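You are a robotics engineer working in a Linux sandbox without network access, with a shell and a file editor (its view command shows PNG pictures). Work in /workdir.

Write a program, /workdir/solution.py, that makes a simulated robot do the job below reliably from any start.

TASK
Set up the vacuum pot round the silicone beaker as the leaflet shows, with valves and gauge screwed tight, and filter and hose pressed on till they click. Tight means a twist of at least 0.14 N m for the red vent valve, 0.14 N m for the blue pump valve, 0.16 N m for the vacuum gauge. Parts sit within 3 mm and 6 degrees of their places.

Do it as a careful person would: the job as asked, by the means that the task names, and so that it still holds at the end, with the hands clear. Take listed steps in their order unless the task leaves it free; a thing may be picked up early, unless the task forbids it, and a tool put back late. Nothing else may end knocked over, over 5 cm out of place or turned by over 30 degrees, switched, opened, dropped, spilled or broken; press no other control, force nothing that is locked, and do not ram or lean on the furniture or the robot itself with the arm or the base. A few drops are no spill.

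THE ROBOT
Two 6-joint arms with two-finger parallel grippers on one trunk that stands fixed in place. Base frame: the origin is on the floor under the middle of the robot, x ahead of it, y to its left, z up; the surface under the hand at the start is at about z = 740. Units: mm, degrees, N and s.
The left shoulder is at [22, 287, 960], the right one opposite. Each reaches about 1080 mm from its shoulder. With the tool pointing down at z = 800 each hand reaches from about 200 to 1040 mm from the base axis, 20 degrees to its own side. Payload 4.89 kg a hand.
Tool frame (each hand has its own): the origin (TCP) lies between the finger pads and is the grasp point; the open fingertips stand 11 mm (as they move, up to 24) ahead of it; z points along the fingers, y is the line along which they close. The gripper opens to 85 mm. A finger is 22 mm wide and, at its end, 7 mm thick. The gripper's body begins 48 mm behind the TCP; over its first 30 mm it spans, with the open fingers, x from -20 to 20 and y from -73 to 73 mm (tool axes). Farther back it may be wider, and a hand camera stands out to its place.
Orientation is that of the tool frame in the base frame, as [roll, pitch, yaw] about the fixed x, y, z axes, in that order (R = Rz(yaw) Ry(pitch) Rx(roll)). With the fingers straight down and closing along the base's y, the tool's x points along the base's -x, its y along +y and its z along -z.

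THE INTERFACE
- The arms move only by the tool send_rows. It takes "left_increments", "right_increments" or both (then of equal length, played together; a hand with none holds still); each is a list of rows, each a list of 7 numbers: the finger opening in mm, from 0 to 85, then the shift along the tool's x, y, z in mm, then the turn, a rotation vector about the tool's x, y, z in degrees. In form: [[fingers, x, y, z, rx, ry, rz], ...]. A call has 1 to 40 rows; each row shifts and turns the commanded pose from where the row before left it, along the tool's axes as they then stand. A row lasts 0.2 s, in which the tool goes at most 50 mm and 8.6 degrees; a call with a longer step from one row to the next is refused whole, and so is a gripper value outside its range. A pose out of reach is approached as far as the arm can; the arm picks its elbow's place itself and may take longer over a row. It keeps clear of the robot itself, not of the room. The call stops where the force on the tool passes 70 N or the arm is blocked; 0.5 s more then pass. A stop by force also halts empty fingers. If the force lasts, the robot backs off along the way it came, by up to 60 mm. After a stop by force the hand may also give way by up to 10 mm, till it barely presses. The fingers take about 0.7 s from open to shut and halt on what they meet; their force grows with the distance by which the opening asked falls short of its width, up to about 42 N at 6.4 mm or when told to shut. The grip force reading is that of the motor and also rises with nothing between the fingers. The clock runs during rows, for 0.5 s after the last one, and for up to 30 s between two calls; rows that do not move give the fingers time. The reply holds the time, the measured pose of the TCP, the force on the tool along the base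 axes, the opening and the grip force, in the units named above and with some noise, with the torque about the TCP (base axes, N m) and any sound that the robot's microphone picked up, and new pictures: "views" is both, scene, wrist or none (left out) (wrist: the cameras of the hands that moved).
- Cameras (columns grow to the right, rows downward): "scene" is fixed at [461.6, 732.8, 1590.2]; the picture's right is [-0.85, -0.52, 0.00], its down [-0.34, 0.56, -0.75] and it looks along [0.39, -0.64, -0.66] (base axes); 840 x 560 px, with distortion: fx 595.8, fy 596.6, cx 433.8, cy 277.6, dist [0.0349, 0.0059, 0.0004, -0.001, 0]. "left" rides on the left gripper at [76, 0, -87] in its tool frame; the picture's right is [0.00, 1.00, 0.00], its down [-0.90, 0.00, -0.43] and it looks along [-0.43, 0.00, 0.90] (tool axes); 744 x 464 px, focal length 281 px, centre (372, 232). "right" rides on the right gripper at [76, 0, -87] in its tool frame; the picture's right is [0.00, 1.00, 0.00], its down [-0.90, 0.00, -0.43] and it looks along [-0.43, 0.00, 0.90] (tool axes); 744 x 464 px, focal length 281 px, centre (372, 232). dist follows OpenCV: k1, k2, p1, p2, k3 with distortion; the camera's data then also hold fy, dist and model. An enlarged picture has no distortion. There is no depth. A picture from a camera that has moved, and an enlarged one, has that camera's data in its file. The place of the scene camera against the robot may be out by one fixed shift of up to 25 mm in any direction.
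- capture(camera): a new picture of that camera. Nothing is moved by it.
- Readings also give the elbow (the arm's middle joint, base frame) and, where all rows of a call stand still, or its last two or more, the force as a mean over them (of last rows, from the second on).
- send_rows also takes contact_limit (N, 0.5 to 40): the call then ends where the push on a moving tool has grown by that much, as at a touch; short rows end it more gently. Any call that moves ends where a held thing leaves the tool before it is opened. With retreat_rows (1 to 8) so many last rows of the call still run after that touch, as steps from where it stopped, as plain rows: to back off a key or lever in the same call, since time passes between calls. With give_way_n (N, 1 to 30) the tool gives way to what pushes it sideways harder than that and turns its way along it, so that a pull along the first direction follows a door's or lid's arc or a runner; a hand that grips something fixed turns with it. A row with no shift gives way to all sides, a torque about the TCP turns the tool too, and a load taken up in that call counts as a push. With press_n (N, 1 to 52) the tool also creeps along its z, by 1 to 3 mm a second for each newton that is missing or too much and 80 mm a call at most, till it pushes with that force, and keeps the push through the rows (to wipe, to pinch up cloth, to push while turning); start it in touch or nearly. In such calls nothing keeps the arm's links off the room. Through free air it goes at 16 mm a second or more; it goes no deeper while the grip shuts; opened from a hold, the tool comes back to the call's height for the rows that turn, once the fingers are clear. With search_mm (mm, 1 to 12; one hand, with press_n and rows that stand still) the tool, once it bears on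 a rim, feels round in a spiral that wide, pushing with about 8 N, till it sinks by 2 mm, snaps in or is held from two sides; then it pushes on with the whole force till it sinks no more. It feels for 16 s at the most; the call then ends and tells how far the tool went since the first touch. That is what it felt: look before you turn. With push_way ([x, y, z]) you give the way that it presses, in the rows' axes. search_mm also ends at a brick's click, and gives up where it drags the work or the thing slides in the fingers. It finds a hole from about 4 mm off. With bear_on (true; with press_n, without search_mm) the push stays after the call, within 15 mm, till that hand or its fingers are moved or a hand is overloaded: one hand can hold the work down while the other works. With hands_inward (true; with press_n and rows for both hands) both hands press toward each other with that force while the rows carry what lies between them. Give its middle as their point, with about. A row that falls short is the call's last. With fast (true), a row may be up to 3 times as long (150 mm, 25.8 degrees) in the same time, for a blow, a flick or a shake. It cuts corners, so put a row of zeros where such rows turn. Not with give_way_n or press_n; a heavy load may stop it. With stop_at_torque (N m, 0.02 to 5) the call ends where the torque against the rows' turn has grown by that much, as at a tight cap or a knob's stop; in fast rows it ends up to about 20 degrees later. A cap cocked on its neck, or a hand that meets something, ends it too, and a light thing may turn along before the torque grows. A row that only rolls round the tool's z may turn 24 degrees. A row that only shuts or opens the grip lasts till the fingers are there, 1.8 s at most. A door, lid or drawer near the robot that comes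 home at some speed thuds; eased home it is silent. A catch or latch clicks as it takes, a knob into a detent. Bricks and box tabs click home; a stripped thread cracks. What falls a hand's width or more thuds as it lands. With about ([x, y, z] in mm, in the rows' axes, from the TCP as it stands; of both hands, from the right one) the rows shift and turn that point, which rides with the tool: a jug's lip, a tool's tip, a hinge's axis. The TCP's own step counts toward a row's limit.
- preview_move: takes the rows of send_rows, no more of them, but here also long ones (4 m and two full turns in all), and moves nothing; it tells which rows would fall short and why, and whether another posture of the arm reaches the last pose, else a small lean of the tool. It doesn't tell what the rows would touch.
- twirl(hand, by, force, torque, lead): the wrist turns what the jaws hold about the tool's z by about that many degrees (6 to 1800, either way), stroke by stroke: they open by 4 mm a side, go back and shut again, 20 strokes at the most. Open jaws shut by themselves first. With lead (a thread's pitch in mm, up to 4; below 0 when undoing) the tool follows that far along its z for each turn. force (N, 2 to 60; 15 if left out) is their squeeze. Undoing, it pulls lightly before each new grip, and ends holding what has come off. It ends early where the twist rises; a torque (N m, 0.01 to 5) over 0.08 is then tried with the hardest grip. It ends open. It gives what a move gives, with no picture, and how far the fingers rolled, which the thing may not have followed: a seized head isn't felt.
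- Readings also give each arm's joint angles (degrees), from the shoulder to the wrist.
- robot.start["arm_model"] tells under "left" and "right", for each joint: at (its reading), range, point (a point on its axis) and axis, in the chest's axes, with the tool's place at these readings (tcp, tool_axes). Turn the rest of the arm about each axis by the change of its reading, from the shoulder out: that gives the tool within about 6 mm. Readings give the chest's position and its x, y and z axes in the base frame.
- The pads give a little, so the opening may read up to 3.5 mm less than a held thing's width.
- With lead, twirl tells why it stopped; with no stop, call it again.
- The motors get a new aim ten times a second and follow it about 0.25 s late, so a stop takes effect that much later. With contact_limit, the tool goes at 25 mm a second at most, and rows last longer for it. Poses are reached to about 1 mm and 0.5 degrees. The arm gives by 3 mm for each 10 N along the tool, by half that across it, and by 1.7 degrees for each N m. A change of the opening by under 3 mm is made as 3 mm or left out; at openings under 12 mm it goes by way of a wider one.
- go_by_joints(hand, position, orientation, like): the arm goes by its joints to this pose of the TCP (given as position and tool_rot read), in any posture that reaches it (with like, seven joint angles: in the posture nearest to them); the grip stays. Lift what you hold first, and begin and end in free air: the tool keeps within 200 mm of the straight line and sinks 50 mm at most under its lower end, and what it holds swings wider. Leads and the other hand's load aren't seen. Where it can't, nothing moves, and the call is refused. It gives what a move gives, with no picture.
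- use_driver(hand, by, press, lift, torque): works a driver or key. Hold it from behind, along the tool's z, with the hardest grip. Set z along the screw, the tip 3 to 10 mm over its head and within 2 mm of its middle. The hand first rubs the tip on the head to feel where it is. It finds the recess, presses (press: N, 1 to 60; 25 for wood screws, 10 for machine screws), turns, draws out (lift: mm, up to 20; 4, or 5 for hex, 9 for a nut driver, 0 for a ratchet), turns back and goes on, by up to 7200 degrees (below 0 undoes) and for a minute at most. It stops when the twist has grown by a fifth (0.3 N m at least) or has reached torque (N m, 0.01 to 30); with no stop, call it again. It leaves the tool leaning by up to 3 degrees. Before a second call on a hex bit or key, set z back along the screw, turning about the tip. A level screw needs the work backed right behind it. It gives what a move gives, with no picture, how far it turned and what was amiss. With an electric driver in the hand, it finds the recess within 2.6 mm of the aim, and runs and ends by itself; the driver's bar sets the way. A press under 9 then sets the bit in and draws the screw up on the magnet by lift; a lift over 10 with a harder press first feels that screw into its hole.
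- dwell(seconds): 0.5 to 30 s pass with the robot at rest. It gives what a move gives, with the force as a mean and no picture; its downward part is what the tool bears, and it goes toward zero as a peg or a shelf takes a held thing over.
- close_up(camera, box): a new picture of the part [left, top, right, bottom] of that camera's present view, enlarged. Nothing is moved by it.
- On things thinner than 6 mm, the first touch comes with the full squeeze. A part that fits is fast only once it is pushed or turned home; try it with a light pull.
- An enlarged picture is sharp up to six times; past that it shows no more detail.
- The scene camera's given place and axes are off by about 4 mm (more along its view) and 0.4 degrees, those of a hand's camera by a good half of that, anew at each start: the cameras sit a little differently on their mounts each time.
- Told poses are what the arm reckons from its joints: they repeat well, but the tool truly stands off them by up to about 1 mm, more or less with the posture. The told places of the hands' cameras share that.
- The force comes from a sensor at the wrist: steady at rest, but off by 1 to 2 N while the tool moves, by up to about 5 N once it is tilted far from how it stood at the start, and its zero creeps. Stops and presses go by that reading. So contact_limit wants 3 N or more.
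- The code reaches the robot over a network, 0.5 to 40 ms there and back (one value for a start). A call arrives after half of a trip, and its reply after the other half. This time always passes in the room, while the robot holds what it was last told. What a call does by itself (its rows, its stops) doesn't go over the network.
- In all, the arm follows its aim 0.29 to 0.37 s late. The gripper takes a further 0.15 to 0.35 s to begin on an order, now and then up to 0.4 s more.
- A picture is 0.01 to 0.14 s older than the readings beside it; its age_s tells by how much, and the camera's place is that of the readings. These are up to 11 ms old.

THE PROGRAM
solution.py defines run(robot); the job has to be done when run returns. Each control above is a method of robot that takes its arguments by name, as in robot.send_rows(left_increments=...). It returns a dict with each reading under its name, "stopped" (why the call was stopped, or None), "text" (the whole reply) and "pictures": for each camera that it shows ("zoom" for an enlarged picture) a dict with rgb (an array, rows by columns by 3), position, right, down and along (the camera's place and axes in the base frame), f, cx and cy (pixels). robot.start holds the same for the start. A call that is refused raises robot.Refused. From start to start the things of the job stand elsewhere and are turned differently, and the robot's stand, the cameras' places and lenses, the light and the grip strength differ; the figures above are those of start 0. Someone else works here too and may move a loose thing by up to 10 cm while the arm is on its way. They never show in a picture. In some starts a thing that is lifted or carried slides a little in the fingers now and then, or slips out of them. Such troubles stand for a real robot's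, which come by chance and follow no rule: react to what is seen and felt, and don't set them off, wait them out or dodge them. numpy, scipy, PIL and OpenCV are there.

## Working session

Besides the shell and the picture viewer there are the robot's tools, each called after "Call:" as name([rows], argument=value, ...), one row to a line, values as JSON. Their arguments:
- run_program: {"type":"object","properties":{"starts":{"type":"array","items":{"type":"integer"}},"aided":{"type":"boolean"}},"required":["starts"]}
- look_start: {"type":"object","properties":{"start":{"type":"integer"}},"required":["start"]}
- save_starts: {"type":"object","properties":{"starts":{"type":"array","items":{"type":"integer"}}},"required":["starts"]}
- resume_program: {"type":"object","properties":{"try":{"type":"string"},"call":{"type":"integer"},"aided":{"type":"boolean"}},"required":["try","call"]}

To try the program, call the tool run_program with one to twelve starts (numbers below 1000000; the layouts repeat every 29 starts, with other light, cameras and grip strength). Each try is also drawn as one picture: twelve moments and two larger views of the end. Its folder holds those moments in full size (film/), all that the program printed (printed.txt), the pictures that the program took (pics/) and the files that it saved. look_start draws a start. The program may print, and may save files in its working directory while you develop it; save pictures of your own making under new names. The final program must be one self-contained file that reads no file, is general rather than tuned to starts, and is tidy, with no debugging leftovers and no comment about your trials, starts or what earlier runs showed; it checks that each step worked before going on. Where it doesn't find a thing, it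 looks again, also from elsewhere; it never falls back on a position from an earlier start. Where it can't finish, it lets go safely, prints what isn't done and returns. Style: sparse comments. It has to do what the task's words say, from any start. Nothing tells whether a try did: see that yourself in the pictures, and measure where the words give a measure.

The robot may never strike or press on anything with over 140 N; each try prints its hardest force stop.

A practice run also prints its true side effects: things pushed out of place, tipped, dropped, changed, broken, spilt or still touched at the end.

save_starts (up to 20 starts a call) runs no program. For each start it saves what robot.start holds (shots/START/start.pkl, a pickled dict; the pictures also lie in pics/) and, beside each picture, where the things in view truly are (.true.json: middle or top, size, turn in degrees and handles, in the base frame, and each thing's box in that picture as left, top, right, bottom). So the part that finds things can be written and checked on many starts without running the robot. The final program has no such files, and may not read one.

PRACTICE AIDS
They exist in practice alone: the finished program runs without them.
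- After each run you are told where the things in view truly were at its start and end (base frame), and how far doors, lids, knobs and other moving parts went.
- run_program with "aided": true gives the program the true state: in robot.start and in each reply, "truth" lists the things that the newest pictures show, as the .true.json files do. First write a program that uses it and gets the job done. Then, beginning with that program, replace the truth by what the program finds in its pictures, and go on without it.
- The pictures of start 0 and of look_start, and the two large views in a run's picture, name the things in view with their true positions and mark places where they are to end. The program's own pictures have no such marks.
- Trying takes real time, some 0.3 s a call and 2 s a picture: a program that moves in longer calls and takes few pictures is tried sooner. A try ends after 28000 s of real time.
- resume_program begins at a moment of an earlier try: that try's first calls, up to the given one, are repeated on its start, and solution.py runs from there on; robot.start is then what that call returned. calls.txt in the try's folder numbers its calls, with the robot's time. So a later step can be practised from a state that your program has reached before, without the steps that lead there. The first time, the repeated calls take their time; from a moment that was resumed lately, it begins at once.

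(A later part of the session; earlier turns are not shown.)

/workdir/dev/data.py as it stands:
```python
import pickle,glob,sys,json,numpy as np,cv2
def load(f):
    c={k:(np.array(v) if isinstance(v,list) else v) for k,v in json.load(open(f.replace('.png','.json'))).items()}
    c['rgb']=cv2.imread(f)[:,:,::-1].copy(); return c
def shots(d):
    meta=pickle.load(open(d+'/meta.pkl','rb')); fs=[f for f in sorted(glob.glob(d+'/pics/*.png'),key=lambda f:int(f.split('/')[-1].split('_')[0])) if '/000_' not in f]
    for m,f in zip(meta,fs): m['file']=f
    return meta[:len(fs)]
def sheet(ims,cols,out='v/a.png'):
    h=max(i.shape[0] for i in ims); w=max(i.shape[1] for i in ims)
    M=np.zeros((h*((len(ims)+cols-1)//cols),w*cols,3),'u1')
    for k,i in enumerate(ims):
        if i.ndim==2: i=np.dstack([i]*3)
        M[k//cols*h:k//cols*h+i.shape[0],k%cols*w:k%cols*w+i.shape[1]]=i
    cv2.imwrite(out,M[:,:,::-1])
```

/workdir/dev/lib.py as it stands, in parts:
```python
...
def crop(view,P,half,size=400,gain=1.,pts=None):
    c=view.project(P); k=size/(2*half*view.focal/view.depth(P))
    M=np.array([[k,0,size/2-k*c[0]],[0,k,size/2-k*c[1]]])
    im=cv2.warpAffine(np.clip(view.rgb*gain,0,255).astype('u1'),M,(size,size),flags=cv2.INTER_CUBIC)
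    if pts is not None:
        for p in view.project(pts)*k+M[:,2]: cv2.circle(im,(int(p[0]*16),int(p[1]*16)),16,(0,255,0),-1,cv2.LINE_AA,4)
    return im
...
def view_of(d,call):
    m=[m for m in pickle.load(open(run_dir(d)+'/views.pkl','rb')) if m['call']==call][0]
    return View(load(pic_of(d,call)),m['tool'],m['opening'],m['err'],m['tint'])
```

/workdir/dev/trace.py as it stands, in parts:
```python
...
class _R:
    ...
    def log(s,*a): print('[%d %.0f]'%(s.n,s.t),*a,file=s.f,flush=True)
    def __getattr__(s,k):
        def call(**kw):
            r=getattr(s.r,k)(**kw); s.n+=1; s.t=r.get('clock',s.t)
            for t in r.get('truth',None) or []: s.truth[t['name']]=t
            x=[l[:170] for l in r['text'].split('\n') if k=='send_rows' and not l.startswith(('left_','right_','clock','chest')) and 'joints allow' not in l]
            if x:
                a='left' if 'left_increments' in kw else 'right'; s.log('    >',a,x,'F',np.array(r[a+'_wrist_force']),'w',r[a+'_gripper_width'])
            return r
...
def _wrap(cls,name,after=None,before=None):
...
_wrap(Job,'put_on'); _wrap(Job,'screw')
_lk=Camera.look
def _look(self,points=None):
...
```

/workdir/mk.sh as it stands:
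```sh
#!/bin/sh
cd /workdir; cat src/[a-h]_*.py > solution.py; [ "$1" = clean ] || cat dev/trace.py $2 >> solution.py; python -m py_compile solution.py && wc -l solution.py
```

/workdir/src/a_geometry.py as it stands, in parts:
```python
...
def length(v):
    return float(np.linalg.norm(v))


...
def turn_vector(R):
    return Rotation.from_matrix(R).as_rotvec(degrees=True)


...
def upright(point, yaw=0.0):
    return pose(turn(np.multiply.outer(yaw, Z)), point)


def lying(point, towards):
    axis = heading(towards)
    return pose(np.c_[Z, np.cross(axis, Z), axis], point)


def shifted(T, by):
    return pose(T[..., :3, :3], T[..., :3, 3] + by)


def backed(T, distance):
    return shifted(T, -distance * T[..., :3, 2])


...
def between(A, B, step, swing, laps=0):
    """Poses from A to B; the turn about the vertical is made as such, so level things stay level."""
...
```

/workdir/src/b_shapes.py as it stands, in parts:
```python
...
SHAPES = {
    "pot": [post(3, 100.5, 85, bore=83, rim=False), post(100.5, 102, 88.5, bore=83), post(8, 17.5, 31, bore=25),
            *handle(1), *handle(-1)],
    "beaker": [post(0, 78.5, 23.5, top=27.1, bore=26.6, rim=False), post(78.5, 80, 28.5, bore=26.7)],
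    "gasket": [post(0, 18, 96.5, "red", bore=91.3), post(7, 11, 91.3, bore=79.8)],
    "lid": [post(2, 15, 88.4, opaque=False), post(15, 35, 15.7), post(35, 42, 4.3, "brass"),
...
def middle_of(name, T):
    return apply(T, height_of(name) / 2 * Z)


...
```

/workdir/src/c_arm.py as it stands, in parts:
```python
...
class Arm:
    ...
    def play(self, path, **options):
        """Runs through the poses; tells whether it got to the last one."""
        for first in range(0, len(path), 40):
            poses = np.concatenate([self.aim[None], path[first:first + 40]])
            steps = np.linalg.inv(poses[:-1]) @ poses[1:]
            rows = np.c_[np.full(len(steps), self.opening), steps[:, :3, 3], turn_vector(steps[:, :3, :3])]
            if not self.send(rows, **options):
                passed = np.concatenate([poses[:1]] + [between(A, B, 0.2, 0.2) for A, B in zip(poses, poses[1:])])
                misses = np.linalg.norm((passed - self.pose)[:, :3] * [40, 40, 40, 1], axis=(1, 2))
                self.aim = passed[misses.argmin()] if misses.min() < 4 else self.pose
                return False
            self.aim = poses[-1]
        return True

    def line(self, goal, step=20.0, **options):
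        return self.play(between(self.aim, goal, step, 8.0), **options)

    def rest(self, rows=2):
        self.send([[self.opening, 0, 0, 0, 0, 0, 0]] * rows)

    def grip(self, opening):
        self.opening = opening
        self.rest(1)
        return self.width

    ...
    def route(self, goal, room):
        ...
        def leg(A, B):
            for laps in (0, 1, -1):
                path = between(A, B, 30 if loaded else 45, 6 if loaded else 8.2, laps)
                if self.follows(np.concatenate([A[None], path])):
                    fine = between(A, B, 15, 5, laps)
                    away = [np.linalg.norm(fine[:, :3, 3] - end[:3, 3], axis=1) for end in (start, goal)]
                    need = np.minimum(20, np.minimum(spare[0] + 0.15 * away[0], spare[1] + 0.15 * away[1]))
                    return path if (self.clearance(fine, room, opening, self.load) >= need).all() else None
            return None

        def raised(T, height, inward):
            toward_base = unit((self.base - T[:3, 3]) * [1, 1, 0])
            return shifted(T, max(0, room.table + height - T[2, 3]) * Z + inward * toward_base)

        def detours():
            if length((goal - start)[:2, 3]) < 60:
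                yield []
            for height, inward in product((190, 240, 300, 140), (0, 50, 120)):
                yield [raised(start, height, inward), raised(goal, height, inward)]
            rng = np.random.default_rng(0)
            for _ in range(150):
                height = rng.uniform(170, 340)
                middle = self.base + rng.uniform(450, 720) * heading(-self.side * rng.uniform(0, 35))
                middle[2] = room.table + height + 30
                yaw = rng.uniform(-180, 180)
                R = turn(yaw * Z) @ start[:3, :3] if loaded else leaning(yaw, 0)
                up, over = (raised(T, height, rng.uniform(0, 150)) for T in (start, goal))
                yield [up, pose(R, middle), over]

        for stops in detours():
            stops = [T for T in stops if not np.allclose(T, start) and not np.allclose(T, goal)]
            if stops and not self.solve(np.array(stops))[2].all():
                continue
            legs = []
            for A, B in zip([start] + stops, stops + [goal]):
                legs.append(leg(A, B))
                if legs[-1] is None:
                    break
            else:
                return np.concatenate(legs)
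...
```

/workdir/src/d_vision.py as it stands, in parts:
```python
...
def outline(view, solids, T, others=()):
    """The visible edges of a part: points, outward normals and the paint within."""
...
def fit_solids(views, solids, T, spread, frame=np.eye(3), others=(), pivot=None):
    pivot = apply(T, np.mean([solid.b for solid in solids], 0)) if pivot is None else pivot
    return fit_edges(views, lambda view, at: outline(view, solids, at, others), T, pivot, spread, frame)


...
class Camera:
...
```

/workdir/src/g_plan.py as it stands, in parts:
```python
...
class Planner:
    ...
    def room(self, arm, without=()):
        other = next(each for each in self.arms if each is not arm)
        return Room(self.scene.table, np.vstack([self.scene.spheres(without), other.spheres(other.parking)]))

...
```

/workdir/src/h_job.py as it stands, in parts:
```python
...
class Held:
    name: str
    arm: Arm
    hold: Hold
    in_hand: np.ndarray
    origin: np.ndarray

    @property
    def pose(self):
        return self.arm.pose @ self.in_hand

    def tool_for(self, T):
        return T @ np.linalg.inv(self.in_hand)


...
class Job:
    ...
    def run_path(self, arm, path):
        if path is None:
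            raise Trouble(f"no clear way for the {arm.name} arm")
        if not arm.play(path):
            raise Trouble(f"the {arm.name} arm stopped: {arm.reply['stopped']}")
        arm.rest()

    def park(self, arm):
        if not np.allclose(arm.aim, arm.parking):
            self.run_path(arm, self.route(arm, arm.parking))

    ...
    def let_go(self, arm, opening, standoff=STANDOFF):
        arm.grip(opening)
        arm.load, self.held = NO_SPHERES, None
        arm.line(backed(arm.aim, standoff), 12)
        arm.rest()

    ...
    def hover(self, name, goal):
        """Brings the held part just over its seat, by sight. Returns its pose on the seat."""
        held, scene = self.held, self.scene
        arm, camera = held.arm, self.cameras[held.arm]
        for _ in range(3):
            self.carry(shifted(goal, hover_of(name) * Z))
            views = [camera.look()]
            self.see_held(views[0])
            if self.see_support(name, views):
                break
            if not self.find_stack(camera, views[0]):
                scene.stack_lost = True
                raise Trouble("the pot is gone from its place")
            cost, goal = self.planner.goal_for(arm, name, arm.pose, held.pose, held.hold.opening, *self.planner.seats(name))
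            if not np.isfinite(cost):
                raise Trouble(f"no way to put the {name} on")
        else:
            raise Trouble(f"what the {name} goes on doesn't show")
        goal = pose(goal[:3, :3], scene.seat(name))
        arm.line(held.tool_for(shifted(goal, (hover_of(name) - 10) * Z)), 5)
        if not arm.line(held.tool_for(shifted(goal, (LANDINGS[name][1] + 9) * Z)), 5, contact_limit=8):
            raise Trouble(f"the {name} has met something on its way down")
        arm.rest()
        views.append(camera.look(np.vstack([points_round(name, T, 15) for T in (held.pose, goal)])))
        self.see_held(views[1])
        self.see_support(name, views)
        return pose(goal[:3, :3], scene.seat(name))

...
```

```bash
cd /workdir && cat > dev/ed.py <<'E'
def sub(f,a,b,n=1):
    import glob
    f=glob.glob('/workdir/src/%s_*.py'%f)[0] if len(f)==1 else f
    s=open(f).read(); assert s.count(a)>=1,(f,a); assert n==0 or s.count(a)==1,('many',f,a); open(f,'w').write(s.replace(a,b))
E
python - <<'E'
import sys; sys.path.insert(0,'dev')
from ed import sub
sub('c','''                self.aim = passed[misses.argmin()] if misses.min() < 4 else self.pose
''','''                on_line = misses.min() < 4 and "now the measured one" not in self.reply["text"]
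                self.aim = passed[misses.argmin()] if on_line else self.pose
''')
sub('c','''    def grip(self, opening):''','''    def settle(self):
        """Comes to rest in free air, and goes on from where the tool is measured to be."""
        self.rest()
        self.aim = self.pose

    def grip(self, opening):''')
sub('c','''    @property
    def width(self):''','''    @property
    def parked(self):
        return length((self.aim - self.parking)[:3] * [100, 100, 100, 1]) < 20

    @property
    def width(self):''')
sub('c','''path = between(A, B, 30 if loaded else 45, 6 if loaded else 8.2, laps)''','''path = between(A, B, 15 if loaded else 45, 5 if loaded else 8.2, laps)''')
sub('c','''            if length((goal - start)[:2, 3]) < 60:
                yield []
''','''            way = (goal - start)[:3, 3] * [1, 1, 0]
            if length(way) < 60:
                yield []
            for height, short in product((60, 85, 115), (0, 110, 150, 200, 250)) if loaded else ():
                near = shifted(goal, -min(1, short / max(1, length(way))) * way)
                yield [raised(start, height, 0), shifted(near, (room.table + height - near[2, 3]) * Z), raised(near, height, 0)]
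''')
sub('c','''            stops = [T for T in stops if not np.allclose(T, start) and not np.allclose(T, goal)]
''','''            stops = [T for T, before in zip(stops, [start] + stops) if not np.allclose(T, before) and not np.allclose(T, goal)]
''')
sub('g','np.allclose(arm.aim, arm.parking)','arm.parked')
sub('h','if not np.allclose(arm.aim, arm.parking):','if not arm.parked:')
sub('h','''stopped: {arm.reply['stopped']}")
        arm.rest()''','''stopped: {arm.reply['stopped']}")
        arm.settle()''')
sub('h','''        arm.line(backed(arm.aim, standoff), 12)
        arm.rest()''','''        arm.line(backed(arm.aim, standoff), 12)
        arm.settle()''')
sub('h','''on its way down")
        arm.rest()''','''on its way down")
        arm.settle()''')
sub('dev/trace.py','''_lk=Camera.look''','''_wrap(Arm,'settle',lambda s,r,b:(_rob.log('    drift',(s.pose-b)[:3,3],turn_vector(s.pose[:3,:3]@b[:3,:3].T)) if length((s.pose-b)[:3,3])>1.5 else 0),lambda s:s.aim)
_wrap(Job,'reach',lambda s,r,b,arm,tool:_rob.log('  reached',(arm.pose-tool)[:3,3]))
_lk=Camera.look''')
sub('dev/trace.py','''x=[l[:170] for''','''x=[(l[:17]+' touch' if 'as much as was asked' in l else l[:110]) for''')
E
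./mk.sh
```

```text
1708 solution.py
```

Call:
run_program(starts=[88,89], aided=true)

```text
start 88: the program ran to its end; ended at 1277 s after 701 calls; force stops 0; side effects: none; picture: runs/028_start88/film.png
truly, at the start (base frame, mm): vacuum pot middle [652.0, 29.0, 929.0], turned -94.0 degrees; silicone beaker middle [695.0, -183.0, 918.0], turned 8.0 degrees; rubber gasket middle [880.0, 325.0, 887.0], turned -91.0 degrees; acrylic lid middle [667.0, 313.0, 899.0], turned -97.0 degrees; red vent valve middle [735.0, -248.0, 891.0], turned 177.0 degrees; blue pump valve middle [598.0, -200.0, 891.0], turned 153.0 degrees; vacuum gauge middle [929.0, -165.0, 897.0], turned -57.0 degrees; air filter middle [872.0, -280.0, 887.0], turned -145.0 degrees; blue hose coupler middle [858.0, -42.0, 896.0], turned -10.0 degrees; gauge block middle [805.0, -170.0, 885.0], turned -90.0 degrees
truly, at the end (base frame, mm): vacuum pot middle [652.0, 29.0, 929.0], turned -94.0 degrees; silicone beaker middle [653.0, 28.0, 926.0], turned 8.0 degrees; rubber gasket middle [652.0, 27.0, 982.0], turned -92.0 degrees; acrylic lid middle [652.0, 25.0, 1005.0], turned -96.0 degrees; red vent valve middle [658.0, 85.0, 1029.0], turned -151.0 degrees; blue pump valve middle [646.0, -34.0, 1029.0], turned -173.0 degrees; vacuum gauge middle [930.0, -167.0, 897.0], turned -59.0 degrees; air filter middle [872.0, -280.0, 887.0], turned -145.0 degrees; blue hose coupler middle [858.0, -42.0, 896.0], turned -10.0 degrees; long mould wall middle [756.0, -530.0, 777.0], turned 0.0 degrees
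red valve: the red valve now lies where it is easier to take
gauge: the gauge doesn't go on
gauge: the gauge doesn't go on
gauge: the gauge doesn't go on
gauge: the gauge doesn't go on
gauge: the gauge doesn't go on
gauge: the gauge doesn't go on
gauge: the gauge doesn't go on
Stopped, as the gauge doesn't go on. Not done: gauge, filter, coupler.

start 89: the program ran to its end; ended at 640 s after 535 calls; force stops 0; side effects: none; picture: runs/028_start89/film.png
truly, at the start (base frame, mm): vacuum pot middle [792.0, 34.0, 929.0], turned -90.0 degrees; silicone beaker middle [638.0, -177.0, 918.0], turned -96.0 degrees; rubber gasket middle [940.0, 270.0, 887.0], turned -90.0 degrees; acrylic lid middle [707.0, 338.0, 899.0], turned -145.0 degrees; red vent valve middle [712.0, -257.0, 891.0], turned -87.0 degrees; blue pump valve middle [978.0, -198.0, 891.0], turned 176.0 degrees; vacuum gauge middle [654.0, 24.0, 897.0], turned -105.0 degrees; air filter middle [633.0, -60.0, 887.0], turned -108.0 degrees; blue hose coupler middle [814.0, -261.0, 887.0], turned -135.0 degrees; gauge block middle [855.0, -170.0, 885.0], turned -90.0 degrees
truly, at the end (base frame, mm): vacuum pot middle [792.0, 34.0, 929.0], turned -90.0 degrees; silicone beaker middle [793.0, 35.0, 926.0], turned -96.0 degrees; rubber gasket middle [793.0, 33.0, 982.0], turned -91.0 degrees; acrylic lid middle [792.0, 34.0, 1005.0], turned -90.0 degrees; red vent valve middle [808.0, 65.0, 1012.0], turned -155.0 degrees; blue pump valve middle [978.0, -198.0, 891.0], turned 176.0 degrees; vacuum gauge middle [654.0, 24.0, 897.0], turned -105.0 degrees; air filter middle [633.0, -60.0, 887.0], turned -108.0 degrees; blue hose coupler middle [814.0, -261.0, 887.0],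 turned -135.0 degrees
red valve: the red valve doesn't sit right
red valve: the red valve wasn't found
red valve: the red valve wasn't found
red valve: the red valve wasn't found
red valve: the red valve wasn't found
red valve: the red valve wasn't found
red valve: the red valve wasn't found
Stopped, as the red valve wasn't found. Not done: red valve, blue valve, gauge, filter, coupler.
```

```bash
cd /workdir; sed -n '/DONE gasket/,$p' runs/028_start88/trace.txt | cut -c1-200 | head -150
```

```text
[111 156] DONE gasket cpu 61
[111 156] PLAN lid  left 0.6 w 31.4 50 pick lean 0 tw -97 hi place lean 0 tw -94 hi yaw -94
[113 165]     drift [-1.  -0.8 -1.6] [-0.3  0.   0.1]
[114 165]   locate 0.65 0.65 by [-1.8  0.9 -0.6] lid [666.2 313.4 877.2] yaw -97 tilt 0.0 TRUE [667.0, 313.0] 878.0 y-97.0 t0
[115 169]   reached [0.1 0.1 0.1]
[118 172]   took 0.72 w 32.0 lid [664.7 313.6 877.6] yaw -97 tilt 0.0 TRUE [666.0, 313.0] 907.0 y-97.0 t0 F [-0.5 -0.4 -5.9]
[121 182]   held 0.82 0.84 0.82 by [ 0.1 -0.7 -0.1] tool [-0.6  0.2  0.1] 1.6 lid [ 653.3   28.3 1052.9] yaw -94 tilt 1.5 TRUE [655.0, 28.0] 1053.0 y-94.0 t0
[121 182]   support True 0.32 by [-1.4  1.4  0.2] seat [651.2  30.  982.5] gasket [651.2  30.  971.5] yaw -0 tilt 0.0 TRUE [653.0, 29.0] 973.0 y-93.0 t0
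[125 187]   held 0.83 0.85 0.85 by [0.1 0.6 0.7] tool [ 0.6  0.1 -0.7] 1.0 lid [651.6  30.7 998.9] yaw -94 tilt 0.8 TRUE [653.0, 30.0] 996.0 y-94.0 t1
[125 187]   support True 0.43 by [ 0.  -0.3  0.5] seat [651.2  29.8 983. ] gasket [651.2  29.8 972. ] yaw -0 tilt 0.0 TRUE [653.0, 29.0] 973.0 y-93.0 t0
[127 192]     > left ['stopped in row 13 touch'] F [-0.9 -0.4 -5.3] w 32.0
[127 192]   lower [0.4 0.3 1.6] F [-0.6  0.1 -0.3]
[134 198]   support True 0.54 by [-0.7  0.1  1.1] seat [650.5  29.9 984.1] gasket [650.5  29.9 973.1] yaw -0 tilt 0.0 TRUE [653.0, 29.0] 973.0 y-93.0 t0
[134 198]   inspect 0.54 0.77 0.78 off [0.3 0.2 0.2] lid [650.7  30.1 984.3] yaw -94 tilt 0.0 TRUE [653.0, 29.0] 984.0 y-94.0 t0
[134 198] DONE lid cpu 67
[134 198] PLAN red valve SHUNT [ 683.8 -198.   891. ] right 6.0 w 26.8 42 pick lean 30 tw -3 hi place lean 30 tw -48 hi yaw -39
[136 215]     drift [-1.8 -0.4  1.8] [ 0.2  0.1 -0. ]
[139 220]   locate 0.87 0.87 by [-0.4 -0.9  0.3] red valve [ 734.3 -247.9  891.4] yaw -3 tilt 90.7 TRUE [735.0, -248.0] 878.0 y177.0 t90
[140 224]   reached [ 0.4 -0.2  0.7]
[143 226]   took 0.68 w 26.8 red valve [ 734.  -247.5  891.3] yaw -4 tilt 90.5 TRUE [735.0, -248.0] 907.0 y-91.0 t90 F [-0.3 -1.1 -1.7]
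[146 230]   held 0.68 0.80 0.80 by [ 0.8 -1.1 -3.6] tool [-2.9 -0.2  2.4] 1.4 red valve [ 703.2 -218.8  917.6] yaw -48 tilt 88.9 TRUE [703.0, -219.0] 907.0 y-152.0 t90
[148 235]     > right ['stopped in row 11 touch'] F [-0.3 -1.2 -0.1] w 26.8
[148 235]   lower [  28.3 -288.4 -113.4] F [ 0.  -0.2  1.6]
[151 239]   ok put_down None
[151 239]   !! put_on the red valve now lies where it is easier to take
[151 239] PLAN red valve  right 1.0 w 26.8 42 pick lean 45 tw -48 hi place lean 45 tw -180 lo yaw 180
[154 242]   locate 0.79 0.79 by [-5.3 -4.3 -0.2] red valve [ 697.1 -221.9  890.8] yaw -47 tilt 90.0 TRUE [698.0, -222.0] 873.0 y-137.0 t90
[155 246]   reached [ 0.1  0.  -0.3]
[158 249]   took 0.86 w 26.8 red valve [ 697.2 -221.9  890.7] yaw -47 tilt 90.1 TRUE [698.0, -222.0] 903.0 y-137.0 t90 F [-0.5 -1.8 -2.5]
[162 264]   held 0.72 0.70 0.68 by [ 1.9 -0.6  0.7] tool [-1.8 -0.6  0.9] 0.3 red valve [ 656.6   89.6 1072.2] yaw -180 tilt 0.2 TRUE [655.0, 90.0] 1073.0 y-156.0 t1
[162 264]   support True 0.78 0.97 by [ 2.  -1.1 -1.6] seat [ 657.4   88.9 1000.3] lid [653.   29.  982.7] yaw -94 tilt 0.0 TRUE [653.0, 29.0] 984.0 y-94.0 t0
[166 269]   held 0.87 0.87 0.87 by [ 1.4  0.3 -0.3] tool [-0.8  0.3  1.2] 0.2 red valve [ 658.9   89.1 1016.6] yaw 180 tilt 0.2 TRUE [656.0, 89.0] 1018.0 y-156.0 t1
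[166 269]   support True 0.80 0.98 by [ 0.1 -0.   0. ] seat [ 657.5   88.9 1000.3] lid [653.   29.  982.7] yaw -94 tilt 0.0 TRUE [653.0, 29.0] 984.0 y-94.0 t0
[168 273]     > right ['stopped in row 7  touch'] F [0.9 1.5 0. ] w 26.8
[168 273]   lower [ 0.6 -0.3  7.9] F [-0.3  0.1  1. ]
[171 277]     > right ['stopped in row 10 touch'] F [1.2 2.1 0.4] w 26.8
[171 277]   lower [ 1.6 -0.1  4.6] F [0.4 0.7 1.8]
[174 281] STROKE red valve right 40 lean 0 tw 126 hi
[180 299]   support True 0.74 0.99 by [-2.3  0.1  0.4] seat [ 655.2   88.9 1000.8] lid [651.8  29.  983.2] yaw -93 tilt 0.0 TRUE [652.0, 30.0] 984.0 y-94.0 t0
[180 299]   inspect 0.74 0.99 0.61 0.63 off [0.4 0.2 3.5] red valve [ 655.6   89.1 1004.3] yaw -179 tilt 0.0 TRUE [656.0, 89.0] 1006.0 y-156.0 t0
[181 303]   reached [ 0.3 -0.   0.5]
[185 315]   stroke True False zero 0.03 twist -0.04 F [-0.1 -0.5 -0.5] w 26.5 z 3.5
[191 341]   stroke True False zero 0.00 twist -0.01 F [-0.3 -1.  -1.8] w 26.8 z 2.6
[197 367]   stroke True False zero 0.01 twist 0.01 F [-0.1  0.5 -1.9] w 26.8 z 1.7
[203 394]   stroke True False zero -0.01 twist 0.01 F [-0.1  1.3 -1.2] w 26.8 z 0.9
[208 413]     > right ['stopped in row 21 (right hand): the torque grew by the amount asked; the commanded pose is now the measured on'] F [-0.8 -0.5 -1. ] w 26.8
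[219 423]   stroke False True zero 0.01 twist 0.23 F [-0.4 -0.5 -0.5] w 26.8 z -0.0
[222 427] DONE red valve cpu 91
[222 427] PLAN blue valve  right 1.0 w 26.8 42 pick lean 45 tw -27 hi place lean 45 tw 180 lo yaw 180
[225 432]   locate 0.78 0.79 by [-0.5 -0.9 -0.1] blue valve [ 597.  -199.3  890.9] yaw -27 tilt 90.0 TRUE [598.0, -200.0] 878.0 y153.0 t90
[226 437]   reached [-0.1 -0.2 -0.4]
[229 440]   took 0.81 w 26.8 blue valve [ 596.9 -199.2  890.9] yaw -28 tilt 90.1 TRUE [598.0, -200.0] 908.0 y-114.0 t90 F [-1.1 -1.9 -2.1]
[233 451]   held 0.62 0.61 0.61 by [ 0.7 -0.   0.8] tool [-1. -0. -0.] 0.1 blue valve [ 649.5  -31.7 1071.7] yaw 180 tilt 0.2 TRUE [649.0, -32.0] 1073.0 y-179.0 t1
[233 451]   support True 0.81 0.96 by [-0.4  0.1 -0.8] seat [ 647.9  -30.8 1000. ] lid [652.   29.1 982.4] yaw -94 tilt 0.0 TRUE [652.0, 29.0] 984.0 y-94.0 t0
[237 456]   held 0.78 0.79 0.79 by [ 1.4 -0.   0.4] tool [-1.3 -0.   0.7] 1.0 blue valve [ 649.7  -31.1 1017.2] yaw 180 tilt 0.9 TRUE [648.0, -31.0] 1018.0 y-179.0 t0
[237 456]   support True 0.81 0.99 by [-0.2  0.1  0.6] seat [ 647.7  -30.7 1000.6] lid [651.5  29.2 983. ] yaw -94 tilt 0.0 TRUE [652.0, 29.0] 984.0 y-94.0 t0
[239 460]     > right ['stopped in row 7  touch'] F [ 0.6  1.8 -0.3] w 26.8
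[239 460]   lower [-0.4 -0.   8.7] F [-0.3 -0.2  0.8]
[242 463]     > right ['stopped in row 6  touch'] F [0.4 1.4 0.1] w 26.8
[242 463]   lower [0.2 0.2 8.6] F [-0.2 -0.1  1.8]
[245 467]     > right ['stopped in row 7  touch'] F [ 0.5  1.5 -0.2] w 26.8
[245 467]   lower [-1.8 -0.3  8.5] F [ 0.1 -0.4  1.4]
[248 471]     > right ['stopped in row 6  touch'] F [ 1.   1.7 -0.4] w 26.8
[248 471]   lower [-0.3  1.9  8.6] F [0.5 0.5 0.8]
[251 474]     > right ['stopped in row 7  touch'] F [ 0.5  1.4 -0.1] w 26.8
[251 474]   lower [-0.8 -1.4  8.6] F [-0.3 -0.4  1. ]
[254 479]     > right ['stopped in row 10 touch'] F [ 0.6  1.6 -0.1] w 26.8
[254 479]   lower [2.3 0.1 5. ] F [0.  0.  1.2]
[257 483] STROKE blue valve right 40 lean 0 tw 126 hi
[263 501]   support True 0.76 1.05 by [-0.  -0.4 -0.4] seat [ 647.7  -31.1 1000.2] lid [651.9  28.8 982.6] yaw -94 tilt 0.0 TRUE [652.0, 29.0] 984.0 y-94.0 t0
[263 501]   inspect 0.76 1.05 0.60 0.63 off [ 0.4 -0.2  3.9] blue valve [ 648.   -31.2 1004.2] yaw 180 tilt 0.0 TRUE [648.0, -31.0] 1006.0 y-179.0 t0
[264 505]   reached [-0.3  0.5 -0. ]
[268 521]   stroke True False zero 0.00 twist -0.02 F [ 0.1 -0.1 -0.6] w 26.5 z 3.9
[274 545]   stroke True False zero -0.01 twist 0.00 F [-0.3  0.6 -2.2] w 26.8 z 3.0
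[280 568]   stroke True False zero 0.01 twist -0.01 F [-0.3  0.  -1.7] w 26.8 z 2.2
[286 594]   stroke True False zero -0.01 twist -0.03 F [-0.6 -0.7 -0.4] w 26.8 z 1.3
[291 612]     > right ['stopped in row 23 (right hand): the torque grew by the amount asked; the commanded pose is now the measured on'] F [-0.5 -1.  -0.4] w 26.8
[300 620]   stroke False True zero 0.00 twist 0.21 F [-0.2 -0.8 -0.4] w 26.8 z 0.4
[303 624] DONE blue valve cpu 105
[303 624] PLAN gauge  right 1.3 w 46.6 62 pick lean 15 tw 150 hi place lean 15 tw 135 hi yaw -15
[306 632]   locate 0.63 0.64 by [ 0.6 -0.2  0.5] gauge [ 928.7 -166.4  878.2] yaw 0 tilt 0.0 TRUE [929.0, -165.0] 878.0 y-57.0 t0
[307 636]   reached [ 0.1  0.4 -0.3]
[310 640]   took 0.65 w 46.8 gauge [ 928.6 -167.9  878.3] yaw 0 tilt 0.0 TRUE [929.0, -167.0] 907.0 y-57.0 t0 F [-0.1 -0.2 -1.4]
[313 650]   held 0.65 0.65 0.65 by [-0.3  0.2  0.2] tool [-0.3  0.1 -0.3] 1.7 gauge [ 652.    27.7 1088. ] yaw -15 tilt 1.7 TRUE [652.0, 29.0] 1087.0 y-72.0 t0
[313 650]   support True 0.58 0.31 by [-0.3 -1.4 -0.5] seat [ 651.7   27.4 1017.1] lid [651.7  27.4 982.1] yaw -95 tilt 0.0 TRUE [652.0, 28.0] 984.0 y-94.0 t0
[317 655]   held 0.72 0.72 0.72 by [0.1 0.  0.2] tool [ 0.1 -0.1 -0.1] 0.1 gauge [ 651.4   27.4 1033.9] yaw -15 tilt 0.1 TRUE [651.0, 28.0] 1032.0 y-73.0 t2
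[317 655]   support True 0.48 0.00 by [ 0.1 -0.1  0.1] seat [ 651.7   27.3 1017.2] lid [651.7  27.3 982.2] yaw -95 tilt 0.0 TRUE [652.0, 28.0] 984.0 y-94.0 t0
[319 659]     > right ['stopped in row 8  touch'] F [-0.2  0.4  0.4] w 46.8
[319 659]   lower [0.3 0.  7.1] F [0.1 0.7 1.3]
[322 662]     > right ['stopped in row 5  touch'] F [-0.1 -0.1  0.6] w 46.8
[322 662]   lower [-0.7  1.7 10.4] F [0.4 0.3 2.3]
[325 666]     > right ['stopped in row 8  touch'] F [0.1 0.3 0.2] w 46.8
[325 666]   lower [ 1.1 -1.   7.3] F [ 0.4 -0.1  1. ]
[328 669]     > right ['stopped in row 4  touch'] F [-0.5  0.2  0.2] w 46.8
[328 669]   lower [-0.9 -0.9 10.6] F [0.  0.  1.7]
[331 673]     > right ['stopped in row 5  touch'] F [-0.4  0.1  0.1] w 46.8
[331 673]   lower [ 1.5  1.  10.6] F [-0.2  0.3  1.4]
[334 676]     > right ['stopped in row 5  touch'] F [-0.3  0.5  0.3] w 46.8
[334 676]   lower [-1.2  2.  10.8] F [-0.5  0.6  1.6]
[337 680]     > right ['stopped in row 5  touch'] F [0.  0.4 0.3] w 46.8
[337 680]   lower [ 2.5 -2.1 10.8] F [ 0.3 -0.1  1.2]
[340 684]     > right ['stopped in row 4  touch'] F [-0.3  0.   0.2] w 46.8
[340 684]   lower [-1.8 -1.4 10.6] F [-0.4  0.1  1.5]
[343 687]     > right ['stopped in row 5  touch'] F [0.3 0.  0. ] w 46.8
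[343 687]   lower [ 2.9  0.5 10.6] F [ 0.8 -0.3  1.1]
[346 690]     > right ['stopped in row 5  touch'] F [-0.5  0.2  0.1] w 46.8
[346 690]   lower [ 0.3 -2.3 10.6] F [-0.5  0.1  1.2]
[349 694]     > right ['stopped in row 5  touch'] F [-0.4 -0.1  0.4] w 46.8
[349 694]   lower [ 1.3  2.1 10.7] F [0.1 0.6 1.7]
[350 695]   !! put_on the gauge doesn't go on
[353 708]     drift [ 0.8 -1.7 -0.1] [-0.1  0.1 -0.6]
[354 708]   held 0.68 0.68 0.69 by [-0.8  0.3  0.2] tool [-0.7  0.2 -0.5] 1.5 gauge [ 928.9 -169.7  908.4] yaw -1 tilt 1.5 TRUE [929.0, -168.0] 907.0 y-58.0 t0
[356 712]     > right ['stopped in row 10 touch'] F [ 0.   0.  -0.1] w 46.8
[356 712]   lower [ 276.3 -195.  -138.3] F [-0.5 -0.2  0.9]
[359 716]   ok put_down None
[359 716] PLAN gauge  right 1.4 w 46.6 62 pick lean 15 tw -135 hi place lean 15 tw -120 hi yaw 15
[363 729]   locate 0.67 0.67 by [0.2 1.3 0.5] gauge [ 928.8 -166.6  878.8] yaw 0 tilt 0.0 TRUE [929.0, -166.0] 878.0 y-58.0 t0
[364 733]   reached [-0.  -0.4 -0.6]
[367 737]   took 0.69 w 46.0 gauge [ 929.3 -166.6  879. ] yaw 0 tilt 0.0 TRUE [929.0, -166.0] 907.0 y-58.0 t0 F [ 0.1 -0.8 -2. ]
[369 748]     drift [ 1.8  1.4 -0.9] [ 0.   0.  -0.4]
[370 748]   held 0.68 0.68 0.68 by [-0.4 -1.  -0.4] tool [-1.1  0.2  0.1] 1.3 gauge [ 653.4   28.1 1085.9] yaw 15 tilt 1.3 TRUE [653.0, 28.0] 1085.0 y-43.0 t0
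[370 748]   support True 0.64 0.30 by [ 1.  -0.1 -0.1] seat [ 652.7   27.3 1017.1] lid [652.7  27.3 982.1] yaw -94 tilt 0.0 TRUE [652.0, 28.0] 984.0 y-95.0 t0
[374 752]   held 0.73 0.73 0.73 by [ 0.  -0.3  0.3] tool [-0.2  0.2 -0.3] 0.6 gauge [ 653.4   27.4 1034.2] yaw 15 tilt 0.8 TRUE [653.0, 28.0] 1032.0 y-42.0 t1
[374 752]   support True 0.48 0.00 by [ 0.  -0.1  0.2] seat [ 652.8   27.2 1017.4] lid [652.8  27.2 982.4] yaw -94 tilt 0.0 TRUE [652.0, 28.0] 984.0 y-95.0 t0
[376 756]     > right ['stopped in row 7  touch'] F [ 0.3 -1.2 -0.3] w 46.0
[376 756]   lower [-0.1  0.1  7.5] F [ 0.4 -0.4  1.1]
[379 760]     > right ['stopped in row 7  touch'] F [ 0.4 -1.2  0.2] w 46.0
[379 760]   lower [-0.7 -0.6  7.5] F [ 0.3 -0.1  2. ]
[382 763]     > right ['stopped in row 5  touch'] F [-0.5 -1.4 -0.5] w 46.0
[382 763]   lower [ 0.1  1.5 10.7] F [ 0.  -0.2  1.1]
[385 767]     > right ['stopped in row 5  touch'] F [-0.2 -0.3 -1.4] w 46.0
[385 767]   lower [ 0.  -0.3  9.6] F [-0.2  0.5  0. ]
[388 771]     > right ['stopped in row 6  touch'] F [ 0.3 -1.6 -0.6] w 46.0
[388 771]   lower [-0.7  0.4 10. ] F [ 0.8 -0.2  1.2]
[391 774]     > right ['stopped in row 5  touch'] F [ 0.1 -1.  -0.4] w 46.0
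[391 774]   lower [-1.2 -1.9 10.7] F [ 0.4 -0.1  1.3]
[394 778]     > right ['stopped in row 5  touch'] F [-0.1 -1.2 -0.5] w 46.0
[394 778]   lower [ 1.6  2.8 10.9] F [0.1 0.4 1. ]
[397 781]     > right ['stopped in row 4  touch'] F [ 0.3 -1.1 -0.2] w 46.0
[397 781]   lower [ 1.  -1.9 10.6] F [-0.2 -0.1  1.5]
[400 785]     > right ['stopped in row 5  touch'] F [-0.3 -1.8  0.2] w 46.0
[400 785]   lower [-1.8  2.9 10.8] F [ 0.1 -0.3  1.5]
[403 788]     > right ['stopped in row 5  touch'] F [ 0.  -1.3 -0.2] w 46.0
[403 788]   lower [ 2.5  1.1 10.6] F [0.4 0.4 1.4]
[406 792]     > right ['stopped in row 5  touch'] F [-0.1 -1.2 -0.6] w 46.0
[406 792]   lower [-2.6  0.9 10.6] F [0.  0.  0.9]
[407 793]   !! put_on the gauge doesn't go on
[411 803]   held 0.70 0.70 0.70 by [-0.  -0.3  0. ] tool [-0.2  0.2 -0.1] 0.6 gauge [ 929.6 -165.6  908.6] yaw -0 tilt 0.5 TRUE [929.0, -165.0] 907.0 y-57.0 t1
[413 808]     > right ['stopped in row 11 touch'] F [-0.1 -0.6  0.1] w 46.0
[413 808]   lower [ 276.8 -194.1 -138.3] F [0.2 0.5 1.6]
```

```bash
cd /workdir && sed -n '/DONE gasket/,$p' runs/028_start89/trace.txt | cut -c1-200 | head -50; rm -f v/a.png; python - <<'E'
import sys; sys.path.insert(0,'dev')
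from lib import *
v=view_of('028_start88',166)
T=upright(np.array([658.9,89.1,1016.6]),180)
f=fit_solids([v],SHAPES['red valve'],T,[1,.5,1,.5,1,2])
print(f.pose[:3,3],f.score,v.eye)
p,n,_=outline(v,SHAPES['red valve'],f.pose)
a=crop(v,middle_of('red valve',T),40,700); b=crop(v,middle_of('red valve',T),40,700,pts=p)
sheet([a,b],2)
E
```

```text
[110 160] DONE gasket cpu 59
[110 160] PLAN lid  left 1.1 w 31.4 50 pick lean 0 tw -145 hi place lean 0 tw -90 hi yaw -90
[113 166]   locate 0.70 0.70 by [ 1.6 -0.1 -0.6] lid [708.4 336.4 877.4] yaw -145 tilt 0.0 TRUE [707.0, 338.0] 878.0 y-145.0 t0
[114 171]   reached [-0.1 -0.3 -0.6]
[117 174]   took 0.69 w 32.0 lid [709.2 335.1 877.5] yaw -145 tilt 0.0 TRUE [708.0, 336.0] 908.0 y-145.0 t0 F [ 0.3 -0.9 -6. ]
[119 186]     drift [-0.5 -0.5 -2.9] [ 0.1  0.3 -0.1]
[120 186]   held 0.82 0.82 0.82 by [ 0.2 -1.9  0.4] tool [-1.9  0.2 -0.4] 1.5 lid [ 794.4   30.6 1049.2] yaw -90 tilt 1.4 TRUE [793.0, 32.0] 1048.0 y-90.0 t0
[120 186]   support True 0.23 by [-0.8 -0.4  0.1] seat [794.   32.  981.8] gasket [794.   32.  970.8] yaw -0 tilt 0.0 TRUE [793.0, 33.0] 973.0 y-91.0 t0
[124 191]   held 0.85 0.86 0.85 by [-0.1  0.3 -0. ] tool [ 0.3 -0.1  0.1] 0.6 lid [794.4  32.4 997.9] yaw -90 tilt 0.7 TRUE [792.0, 33.0] 995.0 y-90.0 t2
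[124 191]   support True 0.42 by [0.8 0.8 0.9] seat [794.8  32.8 982.8] gasket [794.8  32.8 971.8] yaw -0 tilt 0.0 TRUE [793.0, 33.0] 973.0 y-91.0 t0
[126 196]     > left ['stopped in row 12 touch'] F [-0.7 -0.6 -4.6] w 32.0
[126 196]   lower [-0.7  0.4  1. ] F [-1.3  0.   0.7]
[133 203]   support True 0.53 by [ 0.5 -0.2  0.7] seat [795.3  32.6 983.5] gasket [795.3  32.6 972.5] yaw -0 tilt 0.0 TRUE [793.0, 33.0] 973.0 y-91.0 t0
[133 203]   inspect 0.53 0.71 0.71 off [-0.8  0.7  0.1] lid [794.5  33.3 983.6] yaw -90 tilt 0.0 TRUE [792.0, 34.0] 984.0 y-90.0 t0
[133 203] DONE lid cpu 65
[133 203] PLAN red valve  right 1.2 w 26.8 42 pick lean 30 tw 93 lo place lean 60 tw -105 hi yaw -105
[135 212]     drift [-0.6 -0.8  1.3] [0.2 0.  0.1]
[138 216]   locate 0.76 0.75 by [-0.1  1.2 -0.1] red valve [ 712.1 -257.8  891.2] yaw 93 tilt 90.0 TRUE [712.0, -257.0] 878.0 y-87.0 t90
[139 221]   reached [-0.7  0.4  0.3]
[142 224]   took 0.73 w 26.9 red valve [ 711.6 -257.5  891.1] yaw 93 tilt 89.9 TRUE [712.0, -257.0] 907.0 y4.0 t90 F [0.9 1.2 0.6]
[146 237]   held 0.62 0.68 0.68 by [ 0.6  3.3 -6. ] tool [-3.5 -0.3  5.9] 0.9 red valve [ 795.    97.1 1064.1] yaw -105 tilt 0.8 TRUE [794.0, 94.0] 1071.0 y-104.0 t0
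[146 237]   support True 0.84 0.94 by [-1.1  1.1 -0.8] seat [ 793.3   94.4 1000.4] lid [793.9  34.4 982.8] yaw -89 tilt 0.0 TRUE [792.0, 34.0] 984.0 y-90.0 t0
[150 242]   held 0.69 0.66 0.67 by [-0.2 -0.2 -0. ] tool [-0.2 -0.2 -0.2] 0.5 red valve [ 793.4   94.7 1016.9] yaw -105 tilt 0.6 TRUE [792.0, 92.0] 1023.0 y-104.0 t1
[150 242]   support True 0.94 1.01 by [-0.3 -0.  -0.5] seat [793.1  94.3 999.9] lid [792.6  34.3 982.3] yaw -90 tilt 0.0 TRUE [792.0, 34.0] 984.0 y-90.0 t0
[152 247]     > right ['stopped in row 12 touch'] F [-0.6 -1.1 -0.6] w 26.9
[152 247]   lower [ 0.3 -0.4  3.2] F [0.4 0.  1.5]
[155 251] STROKE red valve left 40 lean 0 tw 108 hi
[157 260]     drift [ 1.5 -0.1  1.6] [ 0.1  0.1 -0.1]
[163 272]   support True 0.58 0.66 by [ 2.  -1.5  1.3] seat [ 795.1   92.8 1001.2] lid [794.6  32.8 983.6] yaw -90 tilt 0.0 TRUE [792.0, 34.0] 984.0 y-90.0 t0
[163 272]   !! inspect the red valve doesn't sit right
[163 272]   !! screw the red valve doesn't sit right
[173 284]     drift [-1.8  0.8 -2. ] [-0.3 -0.1  0.1]
[179 289]     drift [ 1.8 -1.  -0.2] [0.3 0.1 0. ]
[196 308]     drift [-1.6  1.  -0.6] [-0.2 -0.2  0.1]
[226 335]   !! seek the red valve wasn't found
[226 335]   !! put_on the red valve wasn't found
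[234 344]     drift [1.1 0.1 1.4] [ 0.2 -0.3  0. ]
[241 352]     drift [-1.4  0.4 -1.3] [ 0.2 -0.  -0. ]
[243 358]     drift [-1.5  0.1 -0.8] [ 0.2 -0.1 -0.5]
[271 378]     drift [-1.7  0.5 -0.7] [-0.  -0.2 -0.1]
[288 395]   !! seek the red valve wasn't found
[288 395]   !! put_on the red valve wasn't found
[296 404]     drift [1.8 0.6 0.1] [-0.1  0.1 -0.2]
[302 413]     drift [ 1.8 -0.6 -0.2] [-0.   0.3  0.1]
[348 454]   !! seek the red valve wasn't found
[348 454]   !! put_on the red valve wasn't found
[350 459]     drift [1.5 0.3 0.2] [ 0.1 -0.1  0.3]
[410 514]   !! seek the red valve wasn't found
[410 514]   !! put_on the red valve wasn't found
[412 518]     drift [0.5 0.1 2.1] [-0.2 -0.1 -0.1]
[ 658.9    89.14 1016.66] 0.874575138092041 [ 527.42   89.54 1055.93]
```

View /workdir/v/a.png

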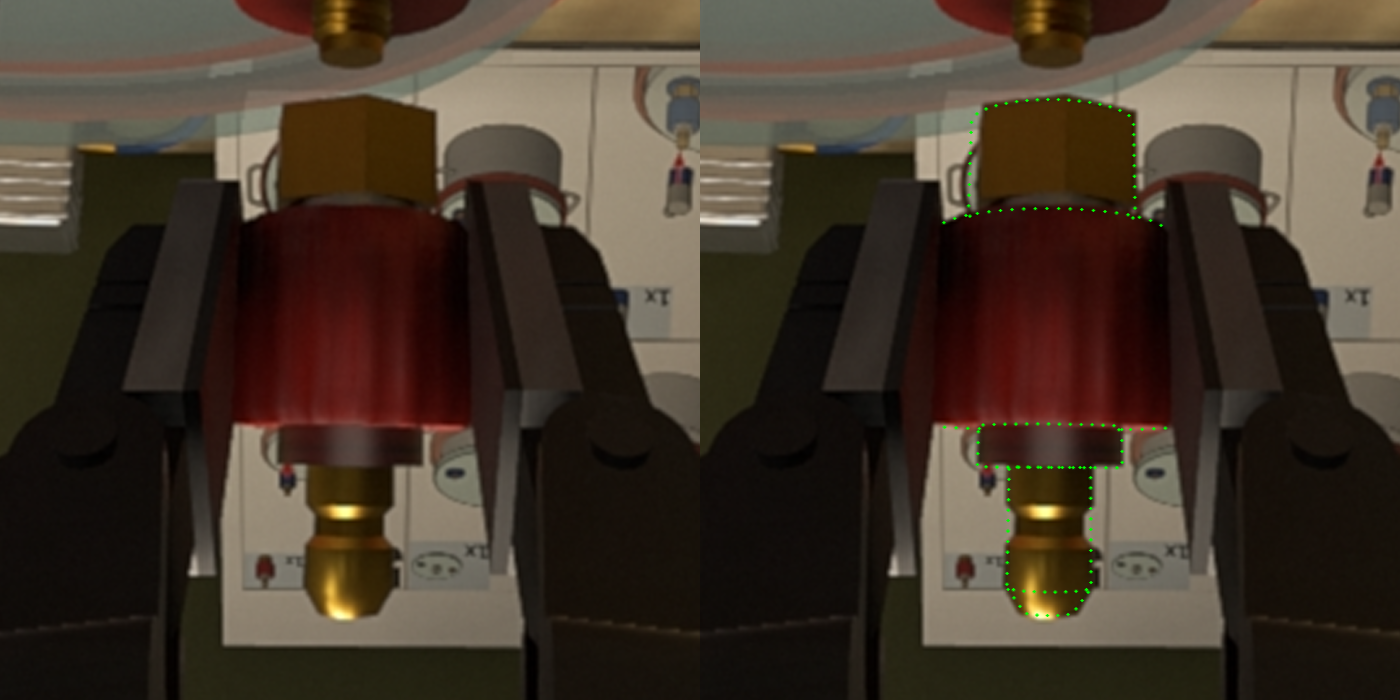

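```bash
cd /workdir && rm -f v/a.png; python - <<'E'
import sys; sys.path.insert(0,'dev')
from lib import *
ims=[]
for d,c,T in [('028_start89',146,upright(np.array([795,97.1,1064.1]),-105)),('028_start89',150,upright(np.array([793.4,94.7,1016.9]),-105)),('028_start88',146,lying(np.array([703.2,-218.8,917.6]),-48)),('028_start88',143 if 0 else 142,lying(np.array([734,-247.5,891.3]),-4))]:
    v=view_of(d,c)
    p,n,_=outline(v,SHAPES['red valve'],T)
    ims+=[crop(v,middle_of('red valve',T),40,380,gain=1.5),crop(v,middle_of('red valve',T),40,380,pts=p,gain=1.5)]
sheet(ims,4)
E
```

```text
(no output)
```

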